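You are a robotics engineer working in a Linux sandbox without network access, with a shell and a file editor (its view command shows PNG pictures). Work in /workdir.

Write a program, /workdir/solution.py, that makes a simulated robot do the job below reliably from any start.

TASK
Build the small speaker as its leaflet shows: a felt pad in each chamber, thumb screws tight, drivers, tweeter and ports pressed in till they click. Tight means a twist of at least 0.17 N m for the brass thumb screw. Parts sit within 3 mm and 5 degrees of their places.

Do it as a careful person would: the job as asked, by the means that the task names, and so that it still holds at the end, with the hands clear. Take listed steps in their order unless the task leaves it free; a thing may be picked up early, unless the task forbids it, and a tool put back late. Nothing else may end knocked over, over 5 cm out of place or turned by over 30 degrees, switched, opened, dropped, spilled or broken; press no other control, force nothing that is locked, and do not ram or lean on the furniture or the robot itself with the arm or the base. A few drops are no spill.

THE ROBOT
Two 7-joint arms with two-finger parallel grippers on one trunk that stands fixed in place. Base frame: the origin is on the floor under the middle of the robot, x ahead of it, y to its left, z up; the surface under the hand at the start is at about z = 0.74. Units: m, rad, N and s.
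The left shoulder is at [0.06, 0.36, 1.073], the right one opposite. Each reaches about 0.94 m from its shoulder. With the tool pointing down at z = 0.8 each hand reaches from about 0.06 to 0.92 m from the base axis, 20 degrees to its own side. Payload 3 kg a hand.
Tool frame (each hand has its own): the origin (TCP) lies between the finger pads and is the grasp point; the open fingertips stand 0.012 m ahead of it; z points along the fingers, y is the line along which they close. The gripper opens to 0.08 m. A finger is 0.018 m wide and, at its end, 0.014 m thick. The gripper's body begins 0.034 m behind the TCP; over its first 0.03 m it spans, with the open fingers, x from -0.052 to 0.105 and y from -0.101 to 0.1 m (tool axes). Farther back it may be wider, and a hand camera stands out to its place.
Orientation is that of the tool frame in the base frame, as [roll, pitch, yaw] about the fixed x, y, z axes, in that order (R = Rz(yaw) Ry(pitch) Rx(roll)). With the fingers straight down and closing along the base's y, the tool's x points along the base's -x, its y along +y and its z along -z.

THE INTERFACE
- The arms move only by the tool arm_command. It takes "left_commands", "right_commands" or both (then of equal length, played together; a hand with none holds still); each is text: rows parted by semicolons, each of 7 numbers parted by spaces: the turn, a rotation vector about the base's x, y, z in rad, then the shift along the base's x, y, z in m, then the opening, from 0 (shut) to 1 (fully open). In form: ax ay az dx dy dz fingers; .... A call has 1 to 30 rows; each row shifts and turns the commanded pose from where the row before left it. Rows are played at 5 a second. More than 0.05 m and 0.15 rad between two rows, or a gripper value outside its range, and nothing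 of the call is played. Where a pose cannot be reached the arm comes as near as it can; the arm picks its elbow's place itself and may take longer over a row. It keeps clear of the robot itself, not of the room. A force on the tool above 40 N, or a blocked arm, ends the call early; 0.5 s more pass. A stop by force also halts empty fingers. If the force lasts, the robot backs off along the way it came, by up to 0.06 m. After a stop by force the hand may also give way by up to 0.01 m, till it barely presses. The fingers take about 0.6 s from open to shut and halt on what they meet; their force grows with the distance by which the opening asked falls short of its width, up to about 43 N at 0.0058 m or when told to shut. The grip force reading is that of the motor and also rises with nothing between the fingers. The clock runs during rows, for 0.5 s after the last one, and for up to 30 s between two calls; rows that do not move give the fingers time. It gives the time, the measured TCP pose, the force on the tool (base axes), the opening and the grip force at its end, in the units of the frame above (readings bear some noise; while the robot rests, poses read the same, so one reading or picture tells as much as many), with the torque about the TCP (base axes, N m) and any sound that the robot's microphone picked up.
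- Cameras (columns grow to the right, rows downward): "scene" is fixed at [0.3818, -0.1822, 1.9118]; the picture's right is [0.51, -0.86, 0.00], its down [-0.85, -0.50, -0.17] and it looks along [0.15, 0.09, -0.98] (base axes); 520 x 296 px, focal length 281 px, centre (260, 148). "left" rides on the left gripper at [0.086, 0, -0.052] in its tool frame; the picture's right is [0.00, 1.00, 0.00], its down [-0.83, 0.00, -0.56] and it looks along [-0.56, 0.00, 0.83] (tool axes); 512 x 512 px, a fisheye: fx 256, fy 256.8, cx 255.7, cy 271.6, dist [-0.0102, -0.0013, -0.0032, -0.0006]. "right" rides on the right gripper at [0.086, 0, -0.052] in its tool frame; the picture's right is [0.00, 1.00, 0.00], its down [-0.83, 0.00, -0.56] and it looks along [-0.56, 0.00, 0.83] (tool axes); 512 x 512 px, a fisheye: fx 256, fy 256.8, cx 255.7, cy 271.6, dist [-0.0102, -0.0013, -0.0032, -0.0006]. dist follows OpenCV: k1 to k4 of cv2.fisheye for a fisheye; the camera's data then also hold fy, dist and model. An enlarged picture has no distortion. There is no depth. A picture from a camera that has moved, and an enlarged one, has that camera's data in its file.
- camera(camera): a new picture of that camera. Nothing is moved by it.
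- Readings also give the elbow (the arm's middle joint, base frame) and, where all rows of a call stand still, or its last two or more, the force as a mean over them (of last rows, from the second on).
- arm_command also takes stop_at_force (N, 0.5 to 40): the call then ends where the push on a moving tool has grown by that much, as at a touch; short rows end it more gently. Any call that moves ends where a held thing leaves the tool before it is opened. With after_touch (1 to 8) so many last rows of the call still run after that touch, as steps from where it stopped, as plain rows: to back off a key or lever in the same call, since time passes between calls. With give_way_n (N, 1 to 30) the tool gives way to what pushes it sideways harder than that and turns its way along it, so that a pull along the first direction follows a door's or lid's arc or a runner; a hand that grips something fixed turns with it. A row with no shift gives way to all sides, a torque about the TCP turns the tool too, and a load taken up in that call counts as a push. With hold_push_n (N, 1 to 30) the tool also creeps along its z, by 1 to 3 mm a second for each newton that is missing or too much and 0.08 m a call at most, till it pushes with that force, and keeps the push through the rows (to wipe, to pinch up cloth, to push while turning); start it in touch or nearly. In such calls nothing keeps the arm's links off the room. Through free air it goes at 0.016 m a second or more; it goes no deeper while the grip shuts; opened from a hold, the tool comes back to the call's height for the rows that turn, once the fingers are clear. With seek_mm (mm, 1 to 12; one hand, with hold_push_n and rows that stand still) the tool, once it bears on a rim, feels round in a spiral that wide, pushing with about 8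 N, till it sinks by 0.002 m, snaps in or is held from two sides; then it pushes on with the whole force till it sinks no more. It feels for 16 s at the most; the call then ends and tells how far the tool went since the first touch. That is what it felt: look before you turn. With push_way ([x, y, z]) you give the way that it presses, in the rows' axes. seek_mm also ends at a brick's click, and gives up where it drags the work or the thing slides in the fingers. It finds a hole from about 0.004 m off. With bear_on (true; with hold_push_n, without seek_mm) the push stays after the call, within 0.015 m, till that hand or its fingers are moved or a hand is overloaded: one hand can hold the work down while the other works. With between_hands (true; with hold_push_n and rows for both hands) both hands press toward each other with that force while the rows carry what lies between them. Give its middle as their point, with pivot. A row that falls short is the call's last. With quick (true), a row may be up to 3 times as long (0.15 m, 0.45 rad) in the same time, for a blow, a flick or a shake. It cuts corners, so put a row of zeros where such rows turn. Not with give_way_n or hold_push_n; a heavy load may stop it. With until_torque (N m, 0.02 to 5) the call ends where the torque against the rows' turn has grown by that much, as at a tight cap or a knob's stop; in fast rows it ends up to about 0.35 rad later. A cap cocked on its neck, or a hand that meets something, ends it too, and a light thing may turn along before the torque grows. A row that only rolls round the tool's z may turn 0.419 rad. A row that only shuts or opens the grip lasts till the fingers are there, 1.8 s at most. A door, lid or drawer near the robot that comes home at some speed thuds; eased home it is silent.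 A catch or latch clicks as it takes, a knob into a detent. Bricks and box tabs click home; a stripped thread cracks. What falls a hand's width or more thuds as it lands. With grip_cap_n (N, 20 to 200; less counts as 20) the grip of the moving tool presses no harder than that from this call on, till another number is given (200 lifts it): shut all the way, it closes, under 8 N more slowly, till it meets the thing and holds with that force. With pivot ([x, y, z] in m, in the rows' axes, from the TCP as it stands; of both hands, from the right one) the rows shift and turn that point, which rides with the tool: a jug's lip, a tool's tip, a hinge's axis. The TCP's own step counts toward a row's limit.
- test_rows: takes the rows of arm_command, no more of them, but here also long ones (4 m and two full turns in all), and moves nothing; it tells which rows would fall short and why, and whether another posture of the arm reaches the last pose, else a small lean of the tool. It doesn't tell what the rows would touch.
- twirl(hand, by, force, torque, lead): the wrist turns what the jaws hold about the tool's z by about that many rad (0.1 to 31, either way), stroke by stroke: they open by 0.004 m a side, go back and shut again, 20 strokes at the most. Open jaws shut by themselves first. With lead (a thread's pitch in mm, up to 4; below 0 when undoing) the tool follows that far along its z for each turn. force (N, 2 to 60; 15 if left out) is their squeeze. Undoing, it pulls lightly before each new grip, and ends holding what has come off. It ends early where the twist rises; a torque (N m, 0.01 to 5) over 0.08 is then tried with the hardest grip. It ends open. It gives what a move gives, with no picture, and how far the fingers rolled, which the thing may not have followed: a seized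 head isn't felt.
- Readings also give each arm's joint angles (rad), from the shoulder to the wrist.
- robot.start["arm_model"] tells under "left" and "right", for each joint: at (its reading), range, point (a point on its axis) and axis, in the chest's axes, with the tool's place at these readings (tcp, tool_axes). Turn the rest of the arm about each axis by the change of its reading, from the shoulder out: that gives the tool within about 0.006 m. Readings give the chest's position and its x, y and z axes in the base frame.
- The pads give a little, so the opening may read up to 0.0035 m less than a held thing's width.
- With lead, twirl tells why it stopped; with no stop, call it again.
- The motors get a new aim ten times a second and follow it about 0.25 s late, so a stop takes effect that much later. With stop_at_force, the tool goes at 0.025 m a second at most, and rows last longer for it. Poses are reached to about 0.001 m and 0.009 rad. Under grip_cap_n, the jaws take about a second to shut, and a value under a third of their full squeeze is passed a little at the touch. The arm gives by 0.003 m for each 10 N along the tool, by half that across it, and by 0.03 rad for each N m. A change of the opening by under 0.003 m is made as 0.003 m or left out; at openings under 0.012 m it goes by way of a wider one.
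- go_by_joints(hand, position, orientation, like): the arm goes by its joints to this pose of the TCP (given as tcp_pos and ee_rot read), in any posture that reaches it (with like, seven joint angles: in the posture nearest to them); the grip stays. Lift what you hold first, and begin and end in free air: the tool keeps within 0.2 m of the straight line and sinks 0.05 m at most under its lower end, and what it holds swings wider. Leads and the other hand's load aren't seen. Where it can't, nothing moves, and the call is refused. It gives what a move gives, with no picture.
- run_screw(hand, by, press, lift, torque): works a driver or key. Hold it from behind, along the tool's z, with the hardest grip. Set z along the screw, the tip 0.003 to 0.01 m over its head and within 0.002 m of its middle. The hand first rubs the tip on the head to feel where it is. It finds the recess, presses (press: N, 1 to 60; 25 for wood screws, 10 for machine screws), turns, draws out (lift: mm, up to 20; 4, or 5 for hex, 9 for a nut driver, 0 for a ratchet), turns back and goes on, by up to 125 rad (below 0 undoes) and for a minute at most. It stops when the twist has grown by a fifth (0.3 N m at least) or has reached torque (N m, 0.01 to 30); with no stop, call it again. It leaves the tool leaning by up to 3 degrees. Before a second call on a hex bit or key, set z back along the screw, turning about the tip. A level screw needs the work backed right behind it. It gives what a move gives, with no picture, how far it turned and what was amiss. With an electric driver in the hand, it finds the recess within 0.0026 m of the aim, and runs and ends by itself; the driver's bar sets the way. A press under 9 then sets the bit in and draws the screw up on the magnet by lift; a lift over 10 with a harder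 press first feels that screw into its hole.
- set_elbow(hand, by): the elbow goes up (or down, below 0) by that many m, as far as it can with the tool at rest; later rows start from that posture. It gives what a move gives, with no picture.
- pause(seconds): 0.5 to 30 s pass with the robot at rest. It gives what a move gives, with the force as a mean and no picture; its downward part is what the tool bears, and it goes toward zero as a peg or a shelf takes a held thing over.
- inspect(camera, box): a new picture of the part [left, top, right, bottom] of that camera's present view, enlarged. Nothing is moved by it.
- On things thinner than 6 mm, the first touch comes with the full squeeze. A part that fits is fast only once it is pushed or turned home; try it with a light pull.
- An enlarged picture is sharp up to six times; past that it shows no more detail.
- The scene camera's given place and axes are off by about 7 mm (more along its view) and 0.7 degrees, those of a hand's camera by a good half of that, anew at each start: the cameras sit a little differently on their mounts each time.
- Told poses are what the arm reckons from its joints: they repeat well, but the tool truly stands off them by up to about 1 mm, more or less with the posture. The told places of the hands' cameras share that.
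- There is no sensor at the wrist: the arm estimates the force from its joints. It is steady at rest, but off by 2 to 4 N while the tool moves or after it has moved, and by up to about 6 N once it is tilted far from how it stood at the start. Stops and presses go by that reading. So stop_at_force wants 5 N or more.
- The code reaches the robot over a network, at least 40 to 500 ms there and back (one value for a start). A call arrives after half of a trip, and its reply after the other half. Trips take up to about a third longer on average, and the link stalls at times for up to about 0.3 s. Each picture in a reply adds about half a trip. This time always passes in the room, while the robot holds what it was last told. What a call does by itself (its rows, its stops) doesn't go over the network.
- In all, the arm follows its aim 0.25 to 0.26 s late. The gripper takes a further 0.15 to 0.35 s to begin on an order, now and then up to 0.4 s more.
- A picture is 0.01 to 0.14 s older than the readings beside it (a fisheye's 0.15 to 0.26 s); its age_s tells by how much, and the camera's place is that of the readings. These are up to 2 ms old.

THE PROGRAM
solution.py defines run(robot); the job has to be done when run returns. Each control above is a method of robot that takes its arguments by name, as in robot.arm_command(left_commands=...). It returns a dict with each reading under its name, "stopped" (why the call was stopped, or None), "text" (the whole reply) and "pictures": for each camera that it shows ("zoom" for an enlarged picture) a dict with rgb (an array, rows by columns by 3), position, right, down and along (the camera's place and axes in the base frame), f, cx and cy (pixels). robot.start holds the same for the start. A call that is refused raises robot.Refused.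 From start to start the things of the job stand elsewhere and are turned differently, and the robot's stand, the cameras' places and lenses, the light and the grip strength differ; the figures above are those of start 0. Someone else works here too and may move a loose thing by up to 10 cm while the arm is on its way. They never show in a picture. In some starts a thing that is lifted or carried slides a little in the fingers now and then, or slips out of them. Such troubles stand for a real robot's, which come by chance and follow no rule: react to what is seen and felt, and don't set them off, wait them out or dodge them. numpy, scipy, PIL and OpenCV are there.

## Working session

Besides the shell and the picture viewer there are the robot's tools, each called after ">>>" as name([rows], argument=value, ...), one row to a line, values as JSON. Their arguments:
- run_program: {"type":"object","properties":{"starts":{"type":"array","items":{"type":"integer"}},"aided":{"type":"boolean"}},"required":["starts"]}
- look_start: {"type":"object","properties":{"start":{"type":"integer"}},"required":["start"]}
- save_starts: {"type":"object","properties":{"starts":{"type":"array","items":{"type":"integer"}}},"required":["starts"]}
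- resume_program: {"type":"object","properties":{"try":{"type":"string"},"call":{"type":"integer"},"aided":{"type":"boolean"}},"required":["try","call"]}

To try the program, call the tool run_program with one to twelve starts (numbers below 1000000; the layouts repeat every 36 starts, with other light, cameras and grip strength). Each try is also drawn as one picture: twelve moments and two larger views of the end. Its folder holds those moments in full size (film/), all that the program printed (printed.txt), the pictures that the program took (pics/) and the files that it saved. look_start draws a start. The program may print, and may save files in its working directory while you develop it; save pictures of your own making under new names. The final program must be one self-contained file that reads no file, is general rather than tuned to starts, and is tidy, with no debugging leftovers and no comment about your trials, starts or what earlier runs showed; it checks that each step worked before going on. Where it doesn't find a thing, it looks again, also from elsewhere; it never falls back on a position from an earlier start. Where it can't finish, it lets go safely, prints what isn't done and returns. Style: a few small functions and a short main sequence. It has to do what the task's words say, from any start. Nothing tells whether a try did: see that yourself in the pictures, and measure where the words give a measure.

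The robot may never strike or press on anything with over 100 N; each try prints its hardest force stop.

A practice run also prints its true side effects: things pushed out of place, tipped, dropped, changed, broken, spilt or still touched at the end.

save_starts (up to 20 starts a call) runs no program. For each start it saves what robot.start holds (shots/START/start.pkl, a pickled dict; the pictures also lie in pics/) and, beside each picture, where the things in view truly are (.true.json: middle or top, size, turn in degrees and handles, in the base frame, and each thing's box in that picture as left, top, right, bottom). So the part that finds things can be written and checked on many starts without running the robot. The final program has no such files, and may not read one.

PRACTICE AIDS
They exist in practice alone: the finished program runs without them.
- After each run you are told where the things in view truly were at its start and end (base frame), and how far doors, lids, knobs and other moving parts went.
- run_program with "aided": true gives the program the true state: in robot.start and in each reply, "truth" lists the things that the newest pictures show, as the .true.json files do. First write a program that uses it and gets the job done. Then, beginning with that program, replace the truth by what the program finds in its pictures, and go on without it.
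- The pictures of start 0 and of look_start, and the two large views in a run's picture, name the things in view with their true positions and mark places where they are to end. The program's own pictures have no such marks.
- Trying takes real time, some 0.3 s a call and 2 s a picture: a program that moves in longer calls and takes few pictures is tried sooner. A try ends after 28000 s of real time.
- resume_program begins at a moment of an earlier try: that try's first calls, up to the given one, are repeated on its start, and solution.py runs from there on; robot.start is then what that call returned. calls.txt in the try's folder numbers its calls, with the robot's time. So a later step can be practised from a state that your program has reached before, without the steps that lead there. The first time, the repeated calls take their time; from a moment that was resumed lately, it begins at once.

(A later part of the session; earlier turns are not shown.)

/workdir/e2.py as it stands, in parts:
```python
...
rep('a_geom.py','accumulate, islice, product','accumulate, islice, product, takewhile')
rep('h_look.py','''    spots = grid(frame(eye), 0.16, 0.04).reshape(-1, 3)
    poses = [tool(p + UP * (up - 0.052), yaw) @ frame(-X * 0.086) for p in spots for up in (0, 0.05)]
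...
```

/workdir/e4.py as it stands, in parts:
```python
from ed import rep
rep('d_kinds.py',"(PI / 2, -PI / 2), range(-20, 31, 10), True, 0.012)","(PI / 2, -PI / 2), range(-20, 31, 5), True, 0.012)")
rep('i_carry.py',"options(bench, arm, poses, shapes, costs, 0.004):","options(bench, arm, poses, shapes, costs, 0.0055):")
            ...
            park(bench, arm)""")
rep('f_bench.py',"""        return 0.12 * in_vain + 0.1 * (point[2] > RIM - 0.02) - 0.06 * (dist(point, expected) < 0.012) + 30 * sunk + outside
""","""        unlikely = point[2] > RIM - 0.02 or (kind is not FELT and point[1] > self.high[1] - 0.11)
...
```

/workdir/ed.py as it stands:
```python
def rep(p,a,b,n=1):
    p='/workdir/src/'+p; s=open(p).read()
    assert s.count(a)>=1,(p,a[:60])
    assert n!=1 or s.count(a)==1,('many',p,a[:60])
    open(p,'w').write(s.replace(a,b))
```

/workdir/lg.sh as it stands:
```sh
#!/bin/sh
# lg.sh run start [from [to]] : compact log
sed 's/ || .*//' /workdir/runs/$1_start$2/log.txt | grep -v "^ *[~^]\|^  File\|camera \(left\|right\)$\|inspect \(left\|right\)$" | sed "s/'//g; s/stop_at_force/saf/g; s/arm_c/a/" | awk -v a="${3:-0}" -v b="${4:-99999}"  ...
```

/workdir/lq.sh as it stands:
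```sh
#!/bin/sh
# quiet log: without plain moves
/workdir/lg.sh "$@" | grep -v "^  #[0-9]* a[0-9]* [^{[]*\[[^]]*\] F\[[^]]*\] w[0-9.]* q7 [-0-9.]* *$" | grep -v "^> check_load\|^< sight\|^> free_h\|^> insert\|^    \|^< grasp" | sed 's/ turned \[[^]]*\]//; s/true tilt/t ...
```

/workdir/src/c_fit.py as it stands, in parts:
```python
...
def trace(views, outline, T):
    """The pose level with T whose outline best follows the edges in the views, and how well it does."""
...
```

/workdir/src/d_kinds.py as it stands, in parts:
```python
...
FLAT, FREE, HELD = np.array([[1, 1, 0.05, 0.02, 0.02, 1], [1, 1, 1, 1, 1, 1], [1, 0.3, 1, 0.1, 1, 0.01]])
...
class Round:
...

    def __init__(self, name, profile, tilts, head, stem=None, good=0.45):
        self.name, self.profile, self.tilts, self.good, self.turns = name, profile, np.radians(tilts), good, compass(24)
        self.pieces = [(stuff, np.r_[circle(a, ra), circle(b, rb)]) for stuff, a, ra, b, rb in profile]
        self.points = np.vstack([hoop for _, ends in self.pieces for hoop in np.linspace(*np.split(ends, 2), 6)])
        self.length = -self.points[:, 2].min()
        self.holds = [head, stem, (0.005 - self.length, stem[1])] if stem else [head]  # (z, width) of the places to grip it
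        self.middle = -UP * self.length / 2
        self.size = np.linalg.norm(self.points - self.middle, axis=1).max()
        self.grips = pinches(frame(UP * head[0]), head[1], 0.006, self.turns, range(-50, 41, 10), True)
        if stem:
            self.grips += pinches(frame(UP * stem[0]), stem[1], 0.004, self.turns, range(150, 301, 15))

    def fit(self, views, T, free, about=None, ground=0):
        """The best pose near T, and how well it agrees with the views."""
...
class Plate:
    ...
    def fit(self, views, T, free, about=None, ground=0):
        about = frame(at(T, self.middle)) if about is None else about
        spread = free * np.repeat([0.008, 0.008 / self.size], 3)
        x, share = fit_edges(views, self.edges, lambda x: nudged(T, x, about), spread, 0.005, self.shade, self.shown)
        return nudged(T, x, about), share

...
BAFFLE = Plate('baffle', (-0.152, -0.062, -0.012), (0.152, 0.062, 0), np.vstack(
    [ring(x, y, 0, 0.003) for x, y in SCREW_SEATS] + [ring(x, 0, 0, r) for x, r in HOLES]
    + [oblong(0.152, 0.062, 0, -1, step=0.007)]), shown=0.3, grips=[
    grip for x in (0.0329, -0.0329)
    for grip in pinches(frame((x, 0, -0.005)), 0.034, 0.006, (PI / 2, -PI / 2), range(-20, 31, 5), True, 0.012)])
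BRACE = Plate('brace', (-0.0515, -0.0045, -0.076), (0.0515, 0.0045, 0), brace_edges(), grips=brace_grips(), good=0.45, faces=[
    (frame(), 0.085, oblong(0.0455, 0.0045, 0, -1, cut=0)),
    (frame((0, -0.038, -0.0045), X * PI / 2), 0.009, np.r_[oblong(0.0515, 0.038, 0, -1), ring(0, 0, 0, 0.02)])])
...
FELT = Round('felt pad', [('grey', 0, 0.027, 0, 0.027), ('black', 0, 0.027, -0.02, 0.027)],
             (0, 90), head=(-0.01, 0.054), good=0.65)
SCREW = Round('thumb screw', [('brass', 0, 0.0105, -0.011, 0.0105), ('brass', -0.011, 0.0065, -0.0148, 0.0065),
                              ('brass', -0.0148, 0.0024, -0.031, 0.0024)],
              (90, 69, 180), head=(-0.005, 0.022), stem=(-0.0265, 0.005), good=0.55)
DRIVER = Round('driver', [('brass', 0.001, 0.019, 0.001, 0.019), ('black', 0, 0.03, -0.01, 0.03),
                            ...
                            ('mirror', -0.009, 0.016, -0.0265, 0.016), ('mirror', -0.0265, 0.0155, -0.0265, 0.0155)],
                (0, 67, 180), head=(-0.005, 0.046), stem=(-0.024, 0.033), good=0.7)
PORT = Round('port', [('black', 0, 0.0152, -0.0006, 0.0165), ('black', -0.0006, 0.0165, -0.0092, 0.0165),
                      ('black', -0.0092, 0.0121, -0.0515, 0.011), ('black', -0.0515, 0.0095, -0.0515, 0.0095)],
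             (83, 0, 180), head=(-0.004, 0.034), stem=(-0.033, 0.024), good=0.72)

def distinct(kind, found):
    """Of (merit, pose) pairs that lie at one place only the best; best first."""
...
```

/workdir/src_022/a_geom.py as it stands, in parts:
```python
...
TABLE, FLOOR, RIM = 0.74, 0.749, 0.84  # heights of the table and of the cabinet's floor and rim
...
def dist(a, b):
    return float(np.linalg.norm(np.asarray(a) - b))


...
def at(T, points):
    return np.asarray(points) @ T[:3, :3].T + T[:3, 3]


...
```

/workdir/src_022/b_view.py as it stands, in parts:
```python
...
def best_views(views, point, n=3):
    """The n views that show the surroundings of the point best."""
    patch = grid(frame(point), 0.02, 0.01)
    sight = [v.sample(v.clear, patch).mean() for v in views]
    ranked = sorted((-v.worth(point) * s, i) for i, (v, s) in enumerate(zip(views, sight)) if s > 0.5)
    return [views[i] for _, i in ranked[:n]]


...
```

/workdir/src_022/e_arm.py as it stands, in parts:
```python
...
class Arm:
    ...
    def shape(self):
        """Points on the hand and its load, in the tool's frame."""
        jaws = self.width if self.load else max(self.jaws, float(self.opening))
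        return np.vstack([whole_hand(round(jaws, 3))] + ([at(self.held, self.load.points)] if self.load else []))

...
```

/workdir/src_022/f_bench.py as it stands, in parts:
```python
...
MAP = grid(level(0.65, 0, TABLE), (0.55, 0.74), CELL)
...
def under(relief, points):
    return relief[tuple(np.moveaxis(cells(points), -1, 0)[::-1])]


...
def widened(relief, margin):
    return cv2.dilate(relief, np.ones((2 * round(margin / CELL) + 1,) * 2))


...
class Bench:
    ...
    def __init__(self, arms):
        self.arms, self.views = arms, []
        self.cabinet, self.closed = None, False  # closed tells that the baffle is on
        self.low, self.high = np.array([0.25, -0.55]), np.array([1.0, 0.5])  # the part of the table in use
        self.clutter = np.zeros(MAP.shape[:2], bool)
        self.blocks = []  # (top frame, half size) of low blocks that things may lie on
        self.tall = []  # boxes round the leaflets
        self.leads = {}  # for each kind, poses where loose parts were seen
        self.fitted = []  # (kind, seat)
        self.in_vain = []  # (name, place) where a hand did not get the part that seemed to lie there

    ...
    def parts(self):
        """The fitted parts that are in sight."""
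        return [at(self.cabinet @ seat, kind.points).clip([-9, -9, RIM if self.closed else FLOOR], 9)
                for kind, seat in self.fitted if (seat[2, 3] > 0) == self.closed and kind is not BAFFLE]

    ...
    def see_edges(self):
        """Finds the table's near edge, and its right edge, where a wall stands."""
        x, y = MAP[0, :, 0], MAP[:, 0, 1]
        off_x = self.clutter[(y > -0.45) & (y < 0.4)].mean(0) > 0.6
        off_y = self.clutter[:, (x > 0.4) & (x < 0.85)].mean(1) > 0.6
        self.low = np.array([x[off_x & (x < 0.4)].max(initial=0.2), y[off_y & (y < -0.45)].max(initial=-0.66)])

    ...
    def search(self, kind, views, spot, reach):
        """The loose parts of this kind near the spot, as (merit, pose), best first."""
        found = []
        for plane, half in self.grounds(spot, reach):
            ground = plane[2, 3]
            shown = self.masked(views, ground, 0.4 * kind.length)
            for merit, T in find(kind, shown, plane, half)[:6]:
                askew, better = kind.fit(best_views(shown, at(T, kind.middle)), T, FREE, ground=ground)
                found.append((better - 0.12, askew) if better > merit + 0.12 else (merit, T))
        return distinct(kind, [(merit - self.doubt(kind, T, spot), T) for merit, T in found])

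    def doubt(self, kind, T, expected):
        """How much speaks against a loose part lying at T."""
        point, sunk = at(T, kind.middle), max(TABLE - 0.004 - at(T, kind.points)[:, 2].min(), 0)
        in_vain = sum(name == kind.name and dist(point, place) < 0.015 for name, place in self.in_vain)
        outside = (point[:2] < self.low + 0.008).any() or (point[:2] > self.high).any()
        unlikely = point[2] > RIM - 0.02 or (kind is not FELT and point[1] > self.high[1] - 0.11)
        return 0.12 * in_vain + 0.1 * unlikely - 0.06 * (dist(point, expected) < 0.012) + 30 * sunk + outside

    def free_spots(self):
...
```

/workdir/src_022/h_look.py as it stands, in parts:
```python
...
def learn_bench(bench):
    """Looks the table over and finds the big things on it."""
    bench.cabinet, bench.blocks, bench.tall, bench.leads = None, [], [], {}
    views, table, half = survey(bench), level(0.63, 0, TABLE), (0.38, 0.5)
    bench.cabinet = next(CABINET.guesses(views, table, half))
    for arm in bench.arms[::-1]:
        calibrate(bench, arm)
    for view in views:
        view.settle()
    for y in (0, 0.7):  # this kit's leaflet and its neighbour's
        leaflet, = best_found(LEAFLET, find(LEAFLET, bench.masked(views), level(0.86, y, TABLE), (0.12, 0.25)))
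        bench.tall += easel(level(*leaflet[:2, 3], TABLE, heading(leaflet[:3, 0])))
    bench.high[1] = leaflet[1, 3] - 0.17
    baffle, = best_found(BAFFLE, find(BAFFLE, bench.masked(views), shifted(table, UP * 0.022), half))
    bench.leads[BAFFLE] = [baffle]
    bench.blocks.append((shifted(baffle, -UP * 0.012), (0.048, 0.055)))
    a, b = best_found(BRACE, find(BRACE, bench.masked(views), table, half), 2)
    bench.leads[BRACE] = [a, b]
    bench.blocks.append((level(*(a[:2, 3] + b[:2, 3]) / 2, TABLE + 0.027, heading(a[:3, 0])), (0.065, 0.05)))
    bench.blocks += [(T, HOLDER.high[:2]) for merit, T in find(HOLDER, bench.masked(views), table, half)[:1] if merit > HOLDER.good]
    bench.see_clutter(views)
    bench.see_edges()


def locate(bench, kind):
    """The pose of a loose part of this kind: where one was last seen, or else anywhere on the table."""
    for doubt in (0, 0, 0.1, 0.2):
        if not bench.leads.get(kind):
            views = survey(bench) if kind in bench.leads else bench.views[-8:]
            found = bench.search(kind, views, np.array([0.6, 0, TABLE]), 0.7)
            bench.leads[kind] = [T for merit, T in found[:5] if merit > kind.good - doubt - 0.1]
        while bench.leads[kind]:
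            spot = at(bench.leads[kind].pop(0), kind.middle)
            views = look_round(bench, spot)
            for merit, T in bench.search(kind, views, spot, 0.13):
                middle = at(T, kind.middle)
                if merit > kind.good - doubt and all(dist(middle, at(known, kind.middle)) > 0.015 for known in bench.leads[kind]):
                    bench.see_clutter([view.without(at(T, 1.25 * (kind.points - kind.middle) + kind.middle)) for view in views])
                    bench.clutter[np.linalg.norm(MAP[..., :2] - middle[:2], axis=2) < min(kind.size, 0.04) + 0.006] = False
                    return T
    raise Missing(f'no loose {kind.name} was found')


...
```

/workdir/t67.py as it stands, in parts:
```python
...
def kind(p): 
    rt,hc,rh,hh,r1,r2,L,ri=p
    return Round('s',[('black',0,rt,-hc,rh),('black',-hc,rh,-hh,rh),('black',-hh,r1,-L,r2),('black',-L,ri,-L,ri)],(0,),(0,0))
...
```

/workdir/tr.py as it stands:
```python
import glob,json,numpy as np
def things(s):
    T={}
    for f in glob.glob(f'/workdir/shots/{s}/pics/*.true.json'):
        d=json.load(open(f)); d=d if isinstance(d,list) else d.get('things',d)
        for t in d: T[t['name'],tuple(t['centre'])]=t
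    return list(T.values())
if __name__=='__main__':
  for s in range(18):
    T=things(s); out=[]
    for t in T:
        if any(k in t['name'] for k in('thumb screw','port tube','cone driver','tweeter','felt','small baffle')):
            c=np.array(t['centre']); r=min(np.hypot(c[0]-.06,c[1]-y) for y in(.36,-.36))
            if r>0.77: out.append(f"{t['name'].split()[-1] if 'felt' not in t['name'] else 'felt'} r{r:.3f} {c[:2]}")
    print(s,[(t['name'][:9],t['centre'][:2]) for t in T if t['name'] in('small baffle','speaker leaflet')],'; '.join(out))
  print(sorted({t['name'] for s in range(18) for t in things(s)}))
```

View /workdir/m.png

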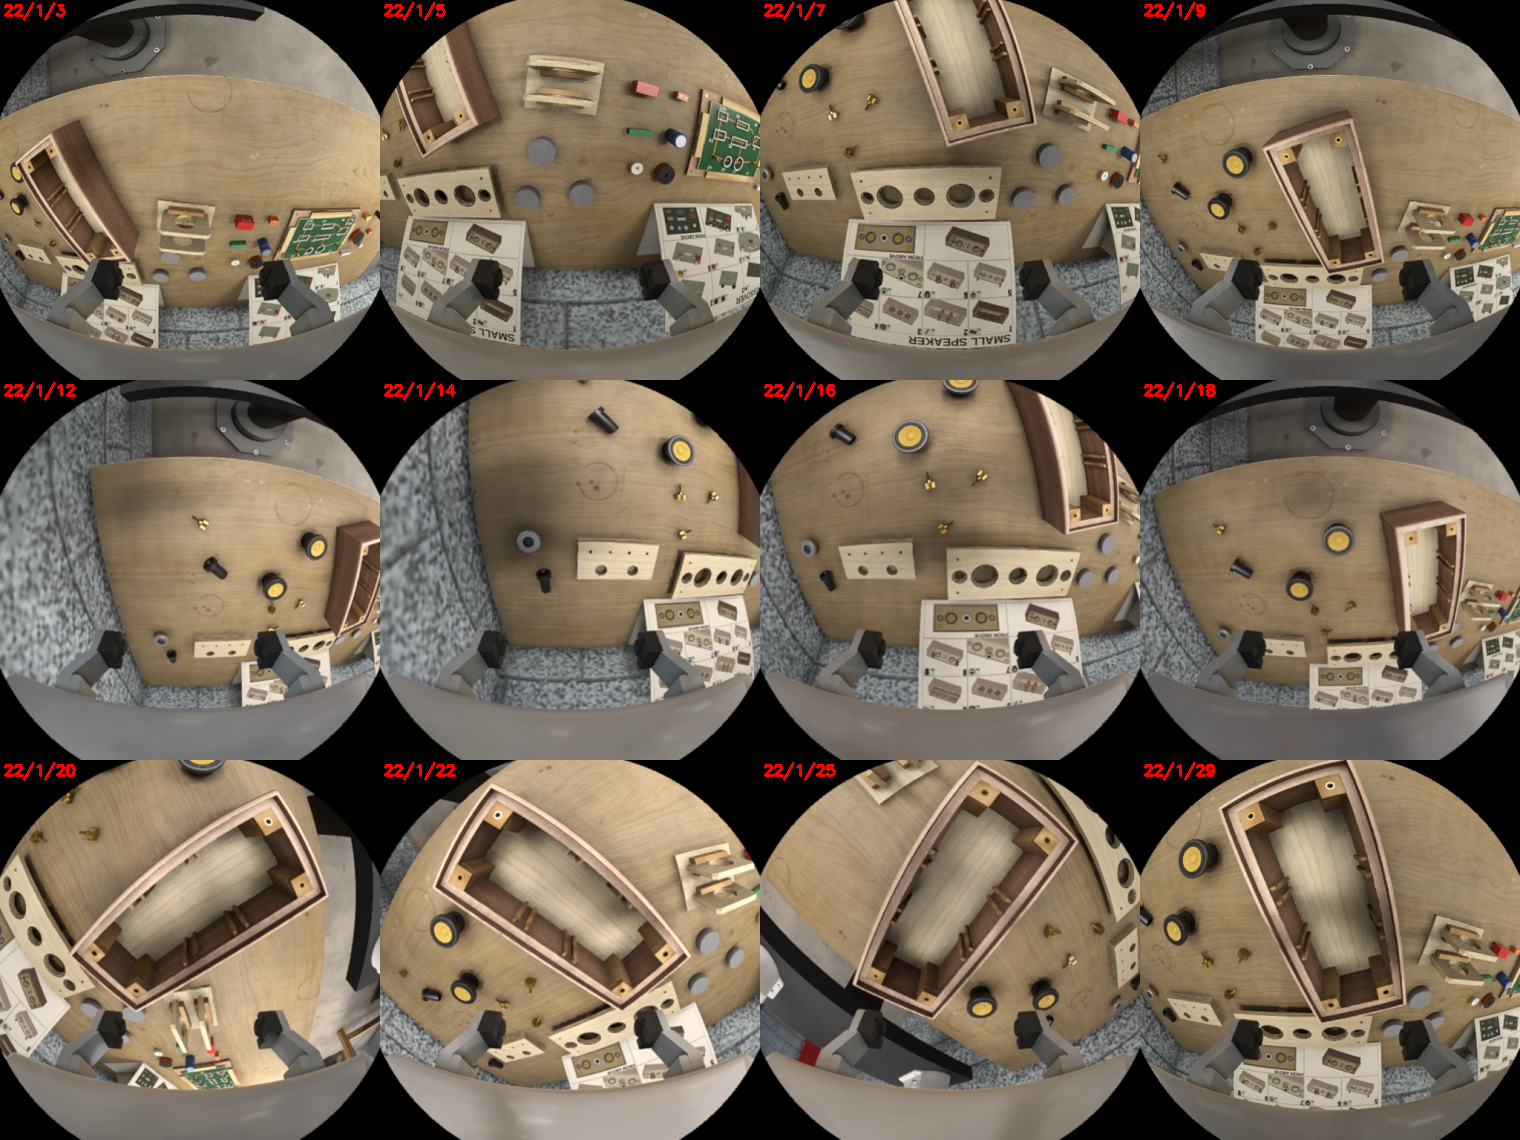

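```bash
cd /workdir && python3 -c "
from tr import *
for s in range(18):
    T=things(s); f=[t['centre'][1] for t in T if 'felt' in t['name'] or 'brace' in t['name']]; o=[t['centre'][1] for t in T if not('felt' in t['name'] or 'brace' in t['name'])]
    print(s,max(f),max(o),sorted({t['name'] for t in T}) if s==0 else '')
"; grep -h "best_found leaflet" runs/022_start*/log.txt | cut -c1-90 | awk 'NR%2==0'; ls -d runs/022_start*
```

```text
0 0.337 0.006 ['brass thumb screw', 'cone driver', 'dome tweeter', 'felt pad', 'port tube', 'small baffle', 'small speaker cabinet', 'window brace']
1 0.384 0.112 
2 0.347 0.057 
3 0.407 0.142 
4 0.326 0.073 
5 0.397 0.076 
6 0.433 0.057 
7 0.402 0.112 
8 0.381 0.104 
9 0.361 0.081 
10 0.223 0.009 
11 0.417 0.048 
12 0.372 0.039 
13 0.359 -0.009 
14 0.404 0.066 
15 0.393 0.055 
16 0.329 0.031 
17 0.389 0.048 
> best_found leaflet [(0.78, '[0.8335 0.7236 0.7405] yaw 90.3 tilt 0'), (0.35, '[0.8097 0.
> best_found leaflet [(0.79, '[0.8848 0.7647 0.742 ] yaw 89.9 tilt 0'), (0.36, '[0.8663 0.
> best_found leaflet [(0.78, '[0.7856 0.6691 0.7427] yaw 90.0 tilt 0'), (0.25, '[0.7641 0.
> best_found leaflet [(0.74, '[0.7807 0.7695 0.7423] yaw 89.9 tilt 0'), (0.3, '[0.7629 0.5
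> best_found leaflet [(0.79, '[0.7819 0.7682 0.74  ] yaw 90.4 tilt 0'), (0.32, '[0.7631 0.
> best_found leaflet [(0.83, '[0.78   0.7676 0.7404] yaw 90.1 tilt 0'), (0.3, '[0.7598 0.5
> best_found leaflet [(0.75, '[0.7793 0.7732 0.7394] yaw 90.3 tilt 0'), (0.37, '[0.7475 0.
> best_found leaflet [(0.72, '[0.7813 0.7193 0.7409] yaw 90.1 tilt 0'), (0.32, '[0.7622 0.
> best_found leaflet [(0.77, '[0.7829 0.7698 0.7398] yaw 90.2 tilt 0'), (0.33, '[0.7645 0.
> best_found leaflet [(0.75, '[0.7859 0.7689 0.7418] yaw 89.9 tilt 0'), (0.31, '[0.7674 0.
> best_found leaflet [(0.83, '[0.7799 0.7684 0.7421] yaw 90.2 tilt 0'), (0.31, '[0.7598 0.
> best_found leaflet [(0.73, '[0.8305 0.7703 0.7424] yaw 90.1 tilt 0'), (0.35, '[0.8138 0.
runs/022_start0
runs/022_start1
runs/022_start10
runs/022_start11
runs/022_start12
runs/022_start14
runs/022_start15
runs/022_start16
runs/022_start17
runs/022_start2
runs/022_start4
runs/022_start9
```

```bash
cd /workdir && cat > e5.py <<'EOF'
from ed import rep
# 1 search / locate
rep('f_bench.py', """        self.clutter = np.zeros(MAP.shape[:2], bool)
""", """        self.clutter, self.foreign = np.zeros((2,) + MAP.shape[:2], bool)  # foreign marks the things of the next kit
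""")
rep('f_bench.py', """                askew, better = kind.fit(best_views(shown, at(T, kind.middle)), T, FREE, ground=ground)
                found.append((better - 0.12, askew) if better > merit + 0.12 else (merit, T))
        return distinct(kind, [(merit - self.doubt(kind, T, spot), T) for merit, T in found])
""", """                near = best_views(shown, at(T, kind.middle))
                askew, better = kind.fit(near, T, FREE, ground=ground)
                merit, T = (better - 0.12, askew) if better > merit + 0.12 else (merit, T)
                T, sharp = trace(near, kind.outline, T) if isinstance(kind, Round) else (T, 0)
                found.append((merit + sharp / 2 - self.doubt(kind, T, spot), T))
        return distinct(kind, found)
""")
rep('f_bench.py', '''        """How much speaks against a loose part lying at T."""
''', '''        """How much speaks against a loose part lying at T. The empty holes in the baffle look much like parts."""
''')
rep('f_bench.py', """        outside = (point[:2] < self.low + 0.008).any() or (point[:2] > self.high).any()
        unlikely = point[2] > RIM - 0.02 or (kind is not FELT and point[1] > self.high[1] - 0.11)
        return 0.12 * in_vain + 0.1 * unlikely - 0.06 * (dist(point, expected) < 0.012) + 30 * sunk + outside
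""", """        outside = (point[:2] < self.low + 0.008).any() or (point[:2] > self.high).any() or under(self.foreign, point)
        on_top = (point[2] > RIM - 0.02) * (0.1 if kind in (SCREW, BRACE, BAFFLE) else 0.2)
        return 0.15 * in_vain + on_top - 0.06 * (dist(point, expected) < 0.012) + 30 * sunk + outside
""")
rep('h_look.py', """    bench.see_edges()
""", """    bench.see_edges()
    bench.foreign = widened(1.0 * (bench.clutter & (MAP[..., 1] > leaflet[1, 3] - 0.31)), 0.006) > 0
""")
rep('h_look.py', "for doubt in (0, 0, 0.1, 0.2):", "for leniency in (1, 0.85, 0.7, 0.55):")
rep('h_look.py', "if merit > kind.good - doubt - 0.1]", "if merit > 0.5 * leniency * kind.good]")
rep('h_look.py', "if merit > kind.good - doubt and", "if merit > leniency * kind.good and")
rep('d_kinds.py', "head=(-0.01, 0.054), good=0.65)", "head=(-0.01, 0.054))")
rep('d_kinds.py', "stem=(-0.0265, 0.005), good=0.55)", "stem=(-0.0265, 0.005), good=0.68)")
rep('d_kinds.py', "stem=(-0.024, 0.033), good=0.7)", "stem=(-0.024, 0.033), good=0.8)")
rep('d_kinds.py', "stem=(-0.033, 0.024), good=0.72)", "stem=(-0.033, 0.024), good=0.85)")
rep('d_kinds.py', "stem=None, good=0.45):", "stem=None, good=0.9):")
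EOF
python3 e5.py; grep -h "^< search.*brace" runs/02[12]_start*/log.txt | sed 's/\[[^]]*\]//g' | cut -c1-100 | head -50;  grep -h "^< search.*baffle" runs/02[12]_start*/log.txt | sed 's/\[[^]]*\]//g' | cut -c1-70 | head -30
```

```text
< search 7s brace 0.85  t0 | 0.52  t0 | 0.51  t0 | 0.47  t90 | 0.45  t91 | 0.44  t90
< search 9s brace 0.82  t0 | 0.46  t90 | 0.45  t90 | 0.39  t90 | 0.37  t90 | 0.36  t0
< search 6s brace 0.80  t0 | 0.61  t90 | 0.53  t92 | 0.42  t0 | 0.31  t90 | 0.30  t90
< search 5s brace 0.69  t0 | 0.41  t90 | 0.31  t90 | 0.29  t90 | 0.28  t90 | 0.25  t0
< search 3s brace 0.83  t0 | 0.60  t90 | 0.55  t90 | 0.48  t21 | 0.42  t0 | 0.37  t90
< search 5s brace 0.87  t0 | 0.40  t90 | 0.37  t90 | 0.31  t0 | 0.30  t0 | 0.29  t90
< search 4s brace 0.83  t0 | 0.54  t90 | 0.51  t0 | 0.50  t90 | 0.38  t90 | 0.37  t0
< search 4s brace 0.80  t0 | 0.46  t90 | 0.41  t90 | 0.25  t0 | 0.24  t90 | 0.24  t0
< search 7s brace 0.61  t11 | 0.48  t0 | 0.41  t90 | 0.40  t0 | 0.38  t0 | 0.36  t90
< search 7s brace 0.50  t0 | 0.44  t90 | 0.37  t0 | 0.27  t90 | 0.26  t0 | 0.25  t0
< search 5s brace 0.37  t0 | 0.36  t90 | 0.35  t90 | 0.34  t90 | 0.33  t0 | 0.32  t90
< search 19s brace 0.53  t90 | 0.50  t90 | 0.42  t0 | 0.39  t0 | 0.39  t90 | 0.38  t90
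< search 3s brace 0.52  t0 | 0.48  t90 | 0.39  t97 | 0.27  t0 | 0.23  t0 | 0.21  t0
< search 8s brace 0.55  t90 | 0.52  t90 | 0.39  t90 | 0.37  t90 | 0.34  t90 | 0.34  t89
< search 7s brace 0.83  t0 | 0.56  t90 | 0.55  t90 | 0.52  t0 | 0.44  t0 | 0.34  t0
< search 8s brace 0.83  t0 | 0.48  t90 | 0.38  t0 | 0.37  t90 | 0.36  t90 | 0.32  t0
< search 4s brace 0.80  t0 | 0.54  t90 | 0.50  t90 | 0.40  t0 | 0.39  t0 | 0.30  t0
< search 6s brace 0.77  t0 | 0.41  t90 | 0.41  t90 | 0.29  t0 | 0.26  t90 | 0.19  t0
< search 4s brace 0.75  t0 | 0.63  t0 | 0.59  t90 | 0.48  t0 | 0.41  t90 | 0.32  t0
< search 4s brace 0.65  t0 | 0.55  t90 | 0.44  t90 | 0.28  t90 | 0.27  t90 | 0.25  t0
< search 4s brace 0.80  t0 | 0.47  t90 | 0.42  t90 | 0.36  t90 | 0.27  t0 | 0.26  t0
< search 7s brace 0.79  t0 | 0.47  t90 | 0.45  t90 | 0.43  t90 | 0.37  t90 | 0.36  t0
< search 10s brace 0.79  t0 | 0.58  t89 | 0.55  t0 | 0.46  t90 | 0.45  t90 | 0.30  t90
< search 12s brace 0.81  t0 | 0.48  t90 | 0.41  t90 | 0.40  t90 | 0.38  t0 | 0.34  t90
< search 9s brace 0.67  t0 | 0.54  t90 | 0.42  t0 | 0.37  t0 | 0.34  t90 | 0.31  t90
< search 7s brace 0.65  t0 | 0.36  t90 | 0.34  t90 | 0.31  t90 | 0.25  t90 | 0.22  t0
< search 6s brace 0.59  t0 | 0.39  t90 | 0.37  t90 | 0.35  t90 | 0.26  t0 | 0.25  t90
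< search 9s brace 0.77  t0 | 0.52  t0 | 0.49  t90 | 0.46  t0 | 0.45  t90 | 0.43  t0
< search 7s brace 0.85  t0 | 0.38  t90 | 0.37  t90 | 0.35  t90 | 0.28  t0 | 0.27  t0
< search 10s brace 0.80  t0 | 0.52  t90 | 0.50  t90 | 0.38  t0 | 0.34  t0 | 0.33  t0
< search 12s brace 0.77  t0 | 0.52  t90 | 0.44  t90 | 0.42  t90 | 0.40  t0 | 0.37  t0
< search 11s brace 0.81  t0 | 0.41  t90 | 0.38  t90 | 0.36  t90 | 0.32  t90 | 0.27  t90
< search 10s brace 0.81  t0 | 0.47  t90 | 0.45  t90 | 0.39  t90 | 0.35  t0 | 0.34  t90
< search 8s brace 0.87  t0 | 0.59  t90 | 0.49  t0 | 0.39  t90 | 0.37  t90 | 0.37  t90
< search 12s brace 0.84  t0 | 0.51  t90 | 0.44  t90 | 0.38  t4 | 0.35  t90 | 0.34  t0
< search 11s brace 0.79  t0 | 0.44  t90 | 0.40  t82 | 0.38  t90 | 0.37  t90 | 0.36  t0
< search 11s brace 0.67  t0 | 0.50  t90 | 0.39  t90 | 0.37  t90 | 0.33  t90 | 0.33  t90
< search 5s brace 0.77  t0 | 0.62  t26 | 0.52  t90 | 0.49  t0 | 0.48  t90 | 0.38  t9
< search 6s brace 0.74  t0 | 0.41  t90 | 0.36  t90 | 0.23  t0 | 0.22  t90 | 0.16  t90
< search 13s brace 0.89  t0 | 0.43  t90 | 0.43  t21 | 0.39  t90 | 0.39  t90 | 0.37  t90
< search 12s brace 0.80  t0 | 0.47  t85 | 0.41  t90 | 0.40  t90 | 0.39  t90 | 0.36  t90
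< search 5s brace 0.81  t0 | 0.57  t90 | 0.44  t0 | 0.39  t0 | 0.38  t0 | 0.36  t90
< search 6s brace 0.79  t0 | 0.45  t90 | 0.39  t90 | 0.31  t0 | 0.30  t0 | 0.29  t0
< search 11s brace 0.77  t0 | 0.44  t90 | 0.42  t90 | 0.41  t90 | 0.40  t0 | 0.38  t90
< search 11s brace 0.81  t0 | 0.51  t112 | 0.50  t90 | 0.41  t0 | 0.40  t90 | 0.38  t0
< search 8s brace 0.82  t0 | 0.50  t0 | 0.50  t89 | 0.40  t90 | 0.40  t90 | 0.38  t90
< search 8s brace 0.80  t0 | 0.62  t90 | 0.55  t90 | 0.49  t90 | 0.48  t90 | 0.41  t90
< search 7s brace 0.83  t0 | 0.42  t90 | 0.35  t90 | 0.33  t90 | 0.31  t90 | 0.29  t0
< search 7s baffle 1.06  t0 | 0.13  t0 | 0.00  t0
< search 8s baffle 1.06  t0 | 0.14  t0 | -0.00  t0 | -0.00  t0
< search 7s baffle 1.06  t0 | 0.13  t0 | 0.02  t0
< search 6s baffle 1.06  t0 | 0.13  t0 | 0.00  t0 | -0.10  t0
< search 7s baffle 1.06  t0 | 0.13  t0 | 0.00  t0 | -0.10  t0
< search 6s baffle 1.06  t0 | 0.14  t0 | 0.03  t0 | -0.10  t0
< search 10s baffle 1.06  t0 | 0.14  t0 | 0.01  t0 | -0.10  t0
< search 11s baffle 1.06  t0 | 0.23  t0 | 0.14  t0 | 0.11  t0
< search 4s baffle 1.06  t0 | 0.17  t0
< search 6s baffle 1.06  t0 | 0.17  t0 | 0.13  t0 | 0.00  t0
< search 7s baffle 1.05  t0 | 0.11  t0 | 0.01  t0 | -0.03  t0 | -0.10 
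< search 6s baffle 1.06  t0 | 0.17  t0 | 0.15  t0 | 0.08  t0 | -0.10  
< search 6s baffle 1.06  t0 | 0.04  t0 | 0.01  t0 | -0.10  t0
< search 9s baffle 1.06  t0 | 0.19  t0 | 0.17  t0 | 0.02  t0
< search 6s baffle 1.06  t0 | 0.21  t0 | 0.16  t0 | 0.00  t0 | -0.10  
< search 6s baffle 1.06  t0 | 0.27  t0 | 0.17  t0 | 0.04  t0 | 0.02  t
< search 10s baffle 1.06  t0 | 0.22  t0 | 0.15  t0 | 0.05  t0 | 0.01  
< search 6s baffle 1.06  t0 | 0.20  t0 | 0.13  t0 | 0.13  t0 | 0.01  t
< search 6s baffle 1.06  t0 | 0.26  t0 | -0.10  t0
< search 7s baffle 1.06  t0 | 0.17  t0 | 0.04  t0 | -0.10  t0 | -0.10 
```

```bash
cd /workdir && grep -h "best_found brace" runs/02[012]_start*/log.txt | sed "s/'\[[^]]*\] yaw [-0-9.]* //g" | cut -c19-100 | sort | uniq | head -30; grep -h -B1 "^< locate.*true tilt [1-9]" runs/0[12]*_start*/log.txt | grep "search.*brace" | sed 's/\[[^]]*\]//g' | cut -c1-100
```

```text
 [(0.61, tilt 0'), (0.58, tilt 0'), (0.51, tilt 90')]
 [(0.65, tilt 0'), (0.63, tilt 0'), (0.5, tilt 90')]
 [(0.71, tilt 0'), (0.7, tilt 0'), (0.5, tilt 0')]
 [(0.73, tilt 0'), (0.7, tilt 0'), (0.52, tilt 90')]
 [(0.75, tilt 0'), (0.72, tilt 0'), (0.56, tilt 90')]
 [(0.79, tilt 0'), (0.78, tilt 0'), (0.52, tilt 0')]
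 [(0.8, tilt 0'), (0.76, tilt 0'), (0.52, tilt 90')]
 [(0.81, tilt 0'), (0.69, tilt 0'), (0.51, tilt 90')]
 [(0.82, tilt 0'), (0.79, tilt 0'), (0.55, tilt 90')]
 [(0.84, tilt 0'), (0.77, tilt 0'), (0.53, tilt 90')]
 [(0.86, tilt 0'), (0.78, tilt 0'), (0.63, tilt 90')]
 [(0.86, tilt 0'), (0.8, tilt 0'), (0.55, tilt 90')]
 [(0.86, tilt 0'), (0.82, tilt 0'), (0.47, tilt 90')]
 [(0.86, tilt 0'), (0.84, tilt 0'), (0.46, tilt 90')]
 [(0.86, tilt 0'), (0.84, tilt 0'), (0.47, tilt 90')]
 [(0.87, tilt 0'), (0.73, tilt 0'), (0.51, tilt 90')]
 [(0.87, tilt 0'), (0.78, tilt 0'), (0.52, tilt 90')]
 [(0.88, tilt 0'), (0.85, tilt 0'), (0.53, tilt 90')]
 [(0.89, tilt 0'), (0.8, tilt 0'), (0.4, tilt 90')]
 [(0.89, tilt 0'), (0.87, tilt 0'), (0.51, tilt 90')]
 [(0.9, tilt 0'), (0.79, tilt 0'), (0.48, tilt 90')]
 [(0.9, tilt 0'), (0.86, tilt 0'), (0.5, tilt 90')]
 [(0.9, tilt 0'), (0.88, tilt 0'), (0.51, tilt 0')]
 [(0.92, tilt 0'), (0.88, tilt 0'), (0.51, tilt 90')]
< search 7s brace 0.61  t11 | 0.48  t0 | 0.41  t90 | 0.40  t0 | 0.38  t0 | 0.36  t90
< search 7s brace 0.50  t0 | 0.44  t90 | 0.37  t0 | 0.27  t90 | 0.26  t0 | 0.25  t0
< search 8s brace 0.55  t90 | 0.52  t90 | 0.39  t90 | 0.37  t90 | 0.34  t90 | 0.34  t89
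```

```bash
cd /workdir && grep -l "search 7s brace 0.61" runs/*/log.txt; grep -c "brace slipped" runs/*/log.txt | grep -v ":0"; W=200 ./lq.sh 021 4 | sed -n '/===== brace/,$p' | head -70
```

```text
runs/021_start2/log.txt
runs/015_start12/log.txt:1
runs/021_start2/log.txt:1
runs/022_start1/log.txt:1
runs/022_start9/log.txt:1
> fetch ===== brace (2 to go) after call 34
< search 7s brace 0.83 [0.552 0.325 0.825] t0 | 0.56 [0.553 0.339 0.745] t90 | 0.55 [0.53  0.258 0.745] t90 | 0.52 [0.472 0.321 0.825] t0 | 0.44 [0.559 0.263 0.851] t0 | 0.34 [0.606 0.167 0.91 ] t0
< locate 8s [0.5521 0.3252 0.8247] yaw 94.3 tilt 0 [err [-2.  -0.7 -0.3] tt 0 yaw -86.0]
< plan 0s left final True w 0.009 lean 0 cam 94
  fit pick brace merit 0.92 moved [ 0.1 -0.3 -0. ] [err [-1.9 -0.9 -0.3] tt 0 yaw -86.0]
  #45 a10 t166.1 L p[0.5507,0.3245,0.8193] F[-0.1,0.6,1.0] w0.0292 q7 -1.419 {saf: 8} 
  fit sight cabinet merit 0.97 moved [-0.1  0.3  0.3] [err [-2.  -0.6  0.3] tt 0 yaw -89.0]
  fit check_load brace merit 0.85 moved [-2.4 -1.3  1.2] [err [-2.1 -0.4  0.8] tt 0 yaw 1.0]
< check_load 0s True held [ 0.0028  0.0002 -0.0065] z [ 0.002  0.008 -1.   ] [err [-2.1 -0.4  0.8] tt 0 yaw 1.0]
  #52 a30 t182.5 L p[0.5951,0.1105,0.8266] F[-0.9,-1.3,0.4] w0.0085 q7 0.536 {saf: 8} 
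  #53 a5 t184.2 L p[0.5954,0.11,0.8193] F[-0.8,-1.0,1.0] w0.0085 q7 0.536 {saf: 8} [stopped in row 5 (left hand): TOUCH]
> finished [ 0.0385  0.     -0.015 ]
  fit sight cabinet merit 0.95 moved [-0.   0.2  0.5] [err [-2.  -0.4  0.5] tt 0 yaw -89.0]
  fit hover brace merit 0.64 moved [ 0.1 -0.4 -0.1] [err [-1.9 -0.4  0.4] tt 0 yaw 1.0]
  #59 a11 t193.6 L p[0.5936,0.11,0.8377] F[-0.2,0.4,0.2] w0.0 q7 0.504 {saf: 6} [stopped in row 10 (left hand): TOUCH]
  #60 a10 t196.2 L p[0.5936,0.1102,0.8376] F[-3.2,0.5,9.9] w0.0 q7 0.503 {hold_push_n: 10} 
< finished 0s True
> fetch ===== brace (1 to go) after call 60
< search 8s brace 0.83 [0.496 0.321 0.825] t0 | 0.48 [0.6   0.179 0.829] t90 | 0.38 [0.558 0.263 0.851] t0 | 0.37 [0.49  0.306 0.77 ] t90 | 0.36 [0.597 0.231 0.831] t90 | 0.32 [0.523 0.261 0.825] t0
< locate 9s [0.4959 0.3211 0.8248] yaw 94.8 tilt 0 [err [-2.3 -0.8 -0.2] tt 0 yaw -85.0]
< plan 0s left final True w 0.009 lean 0 cam 95
  fit pick brace merit 0.82 moved [ 0.4 -0.2  0.7] [err [-1.8 -1.1  0.5] tt 0 yaw -85.0]
  #71 a10 t226.4 L p[0.4966,0.3213,0.8188] F[-1.6,-0.6,0.7] w0.0289 q7 -1.337 {saf: 8} 
  fit sight cabinet merit 0.98 moved [-0.1 -0.   0.3] [err [-2.1 -0.5  0.3] tt 0 yaw -89.0]
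  fit check_load brace merit 0.67 moved [-1.8  1.  -0.1] [err [-1.8  0.   0.3] tt 0 yaw 2.0]
< check_load 0s True held [ 0.0014  0.0005 -0.0065] z [ 0.004 -0.    -1.   ] [err [-1.8  0.   0.3] tt 0 yaw 2.0]
  #78 a30 t243.1 L p[0.5965,0.0345,0.826] F[0.1,0.1,-0.4] w0.0085 q7 0.7 {saf: 8} 
  #79 a5 t244.8 L p[0.5971,0.0343,0.8189] F[-0.2,0.8,0.7] w0.0085 q7 0.702 {saf: 8} [stopped in row 5 (left hand): TOUCH]
> finished [-0.0385  0.     -0.015 ]
  fit sight cabinet merit 0.95 moved [0.  0.  0.3] [err [-2.1 -0.4  0.3] tt 0 yaw -89.0]
  fit hover brace merit 0.63 moved [0.  0.3 0.8] [err [-2.1 -0.7  1.1] tt 0 yaw 2.0]
  #85 a11 t254.0 L p[0.5949,0.034,0.8377] F[-0.1,0.4,2.1] w0.0 q7 0.675 {saf: 6} [stopped in row 10 (left hand): TOUCH]
  #86 a10 t256.7 L p[0.595,0.0339,0.8377] F[-3.0,2.5,10.2] w0.0 q7 0.675 {hold_push_n: 10} 
< finished 0s True
> fetch ===== felt pad (3 to go) after call 86
< search 16s felt pad 0.84 [0.745 0.31  0.76 ] t0 | 0.81 [0.407 0.001 0.76 ] t0 | 0.79 [0.893 0.314 0.76 ] t0 | 0.54 [0.602 0.57  0.767] t90 | 0.33 [ 0.576 -0.161  0.767] t90 | 0.13 [ 0.742 -0.035  0.
< search 5s felt pad 0.97 [0.745 0.31  0.76 ] t0 | 0.86 [0.894 0.313 0.76 ] t0 | 0.39 [0.743 0.047 0.802] t90 | 0.24 [ 0.746 -0.018  0.802] t90 | 0.16 [0.751 0.154 0.784] t81 | 0.13 [0.681 0.129 0.749
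< locate 22s [0.7452 0.3105 0.76  ] yaw 0.0 tilt 0 [err [-1.8 -1.5  0. ] tt 0 yaw -124.0]
< plan 1s left final True w 0.054 lean 0 cam 180
  fit pick felt pad merit 0.91 moved [1.5 1.1 0. ] [err [-0.3 -0.4  0. ] tt 0 yaw -124.0]
  #97 a10 t300.4 L p[0.7476,0.3111,0.756] F[0.3,-0.9,1.1] w0.0738 q7 0.157 {saf: 8} 
  fit sight cabinet merit 0.60 moved [-0.3 -0.2  0.8] [err [-2.3 -0.7  0.8] tt 0 yaw -89.0]
< check_load 0s True held [ 0.0012  0.0006 -0.0011] z [-0.     0.002 -1.   ] [err [ 1.5  1.2 -0.1] tt 0 yaw -71.0]
  #104 a11 t313.1 L p[0.5933,0.1576,0.8344] F[0.3,0.3,0.8] w0.0364 q7 1.189 {saf: 8} 
> finished [ 0.085  0.    -0.071]
< finished 1s True
> fetch ===== felt pad (2 to go) after call 111
< search 1s felt pad 0.95 [0.406 0.001 0.76 ] t0 | -0.07 [ 0.669 -0.076  0.861] t0 | -0.10 [ 0.653 -0.085  0.868] t90
< locate 2s [0.4062 0.0015 0.76  ] yaw 0.0 tilt 0 [err [-1.8 -0.5  0. ] tt 0 yaw 175.0]
< plan 1s left final True w 0.054 lean 0 cam 180
  fit pick felt pad merit 0.67 moved [0.7 0.8 0. ] [err [-1.   0.2  0. ] tt 0 yaw 175.0]
  #121 a10 t347.9 L p[0.4068,0.002,0.7558] F[0.4,-1.5,0.6] w0.0734 q7 0.977 {saf: 8} 
  fit sight cabinet merit 0.92 moved [-0.9  1.3  0.4] [err [-2.3 -0.4  0.4] tt 0 yaw -88.0]
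< check_load 0s True held [ 0.0006  0.0005 -0.0028] z [ 0.     0.001 -1.   ] [err [ 0.3 -0.5  0.5] tt 1 yaw 173.0]
  #127 a11 t359.1 L p[0.5937,0.073,0.8339] F[-0.4,0.3,1.4] w0.0367 q7 0.62 {saf: 8} 
> finished [ 0.     0.    -0.071]
< finished 1s False
> fetch ===== felt pad (2 to go) after call 136
< search 7s felt pad 0.76 [0.606 0.075 0.841] t98 | 0.73 [0.595 0.074 0.866] t99 | 0.50 [0.761 0.175 0.802] t90 | 0.43 [0.753 0.124 0.813] t67 | 0.36 [0.741 0.169 0.837] t46 | 0.12 [ 0.757 -0.005  0.8
< locate 9s [0.6061 0.0753 0.8413] yaw -1.7 tilt 98 [err [-71.  -11.8 -49.4] tt 0 yaw -72.0]
< plan 1s left final False w 0 lean 0 cam 180
  fit pick felt pad merit 0.60 moved [-18.8  -0.5   0. ] [err [-12.7  -1.2  35.6] tt 0 yaw 172.0]
  #146 a10 t403.1 L p[0.5929,0.0744,0.8463] F[-0.9,-2.3,-2.8] w0.0459 q7 0.597 {saf: 8} 
!! grasp: the grip on the felt pad failed
> finished [ 0.     0.    -0.071]
< finished 1s True
> fetch ===== felt pad (1 to go) after call 155
< search 3s felt pad 0.92 [0.894 0.313 0.76 ] t0 | 0.25 [0.738 0.043 0.802] t90 | 0.22 [0.754 0.163 0.802] t90 | 0.19 [0.666 0.063 0.789] t0 | 0.10 [ 0.736 -0.039  0.795] t0 | 0.08 [0.753 0.126 0.802]
< locate 4s [0.8941 0.3135 0.76  ] yaw 0.0 tilt 0 [err [-0.9 -1.5  0. ] tt 0 yaw -74.0]
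!! plan: no hand gets to the felt pad
```

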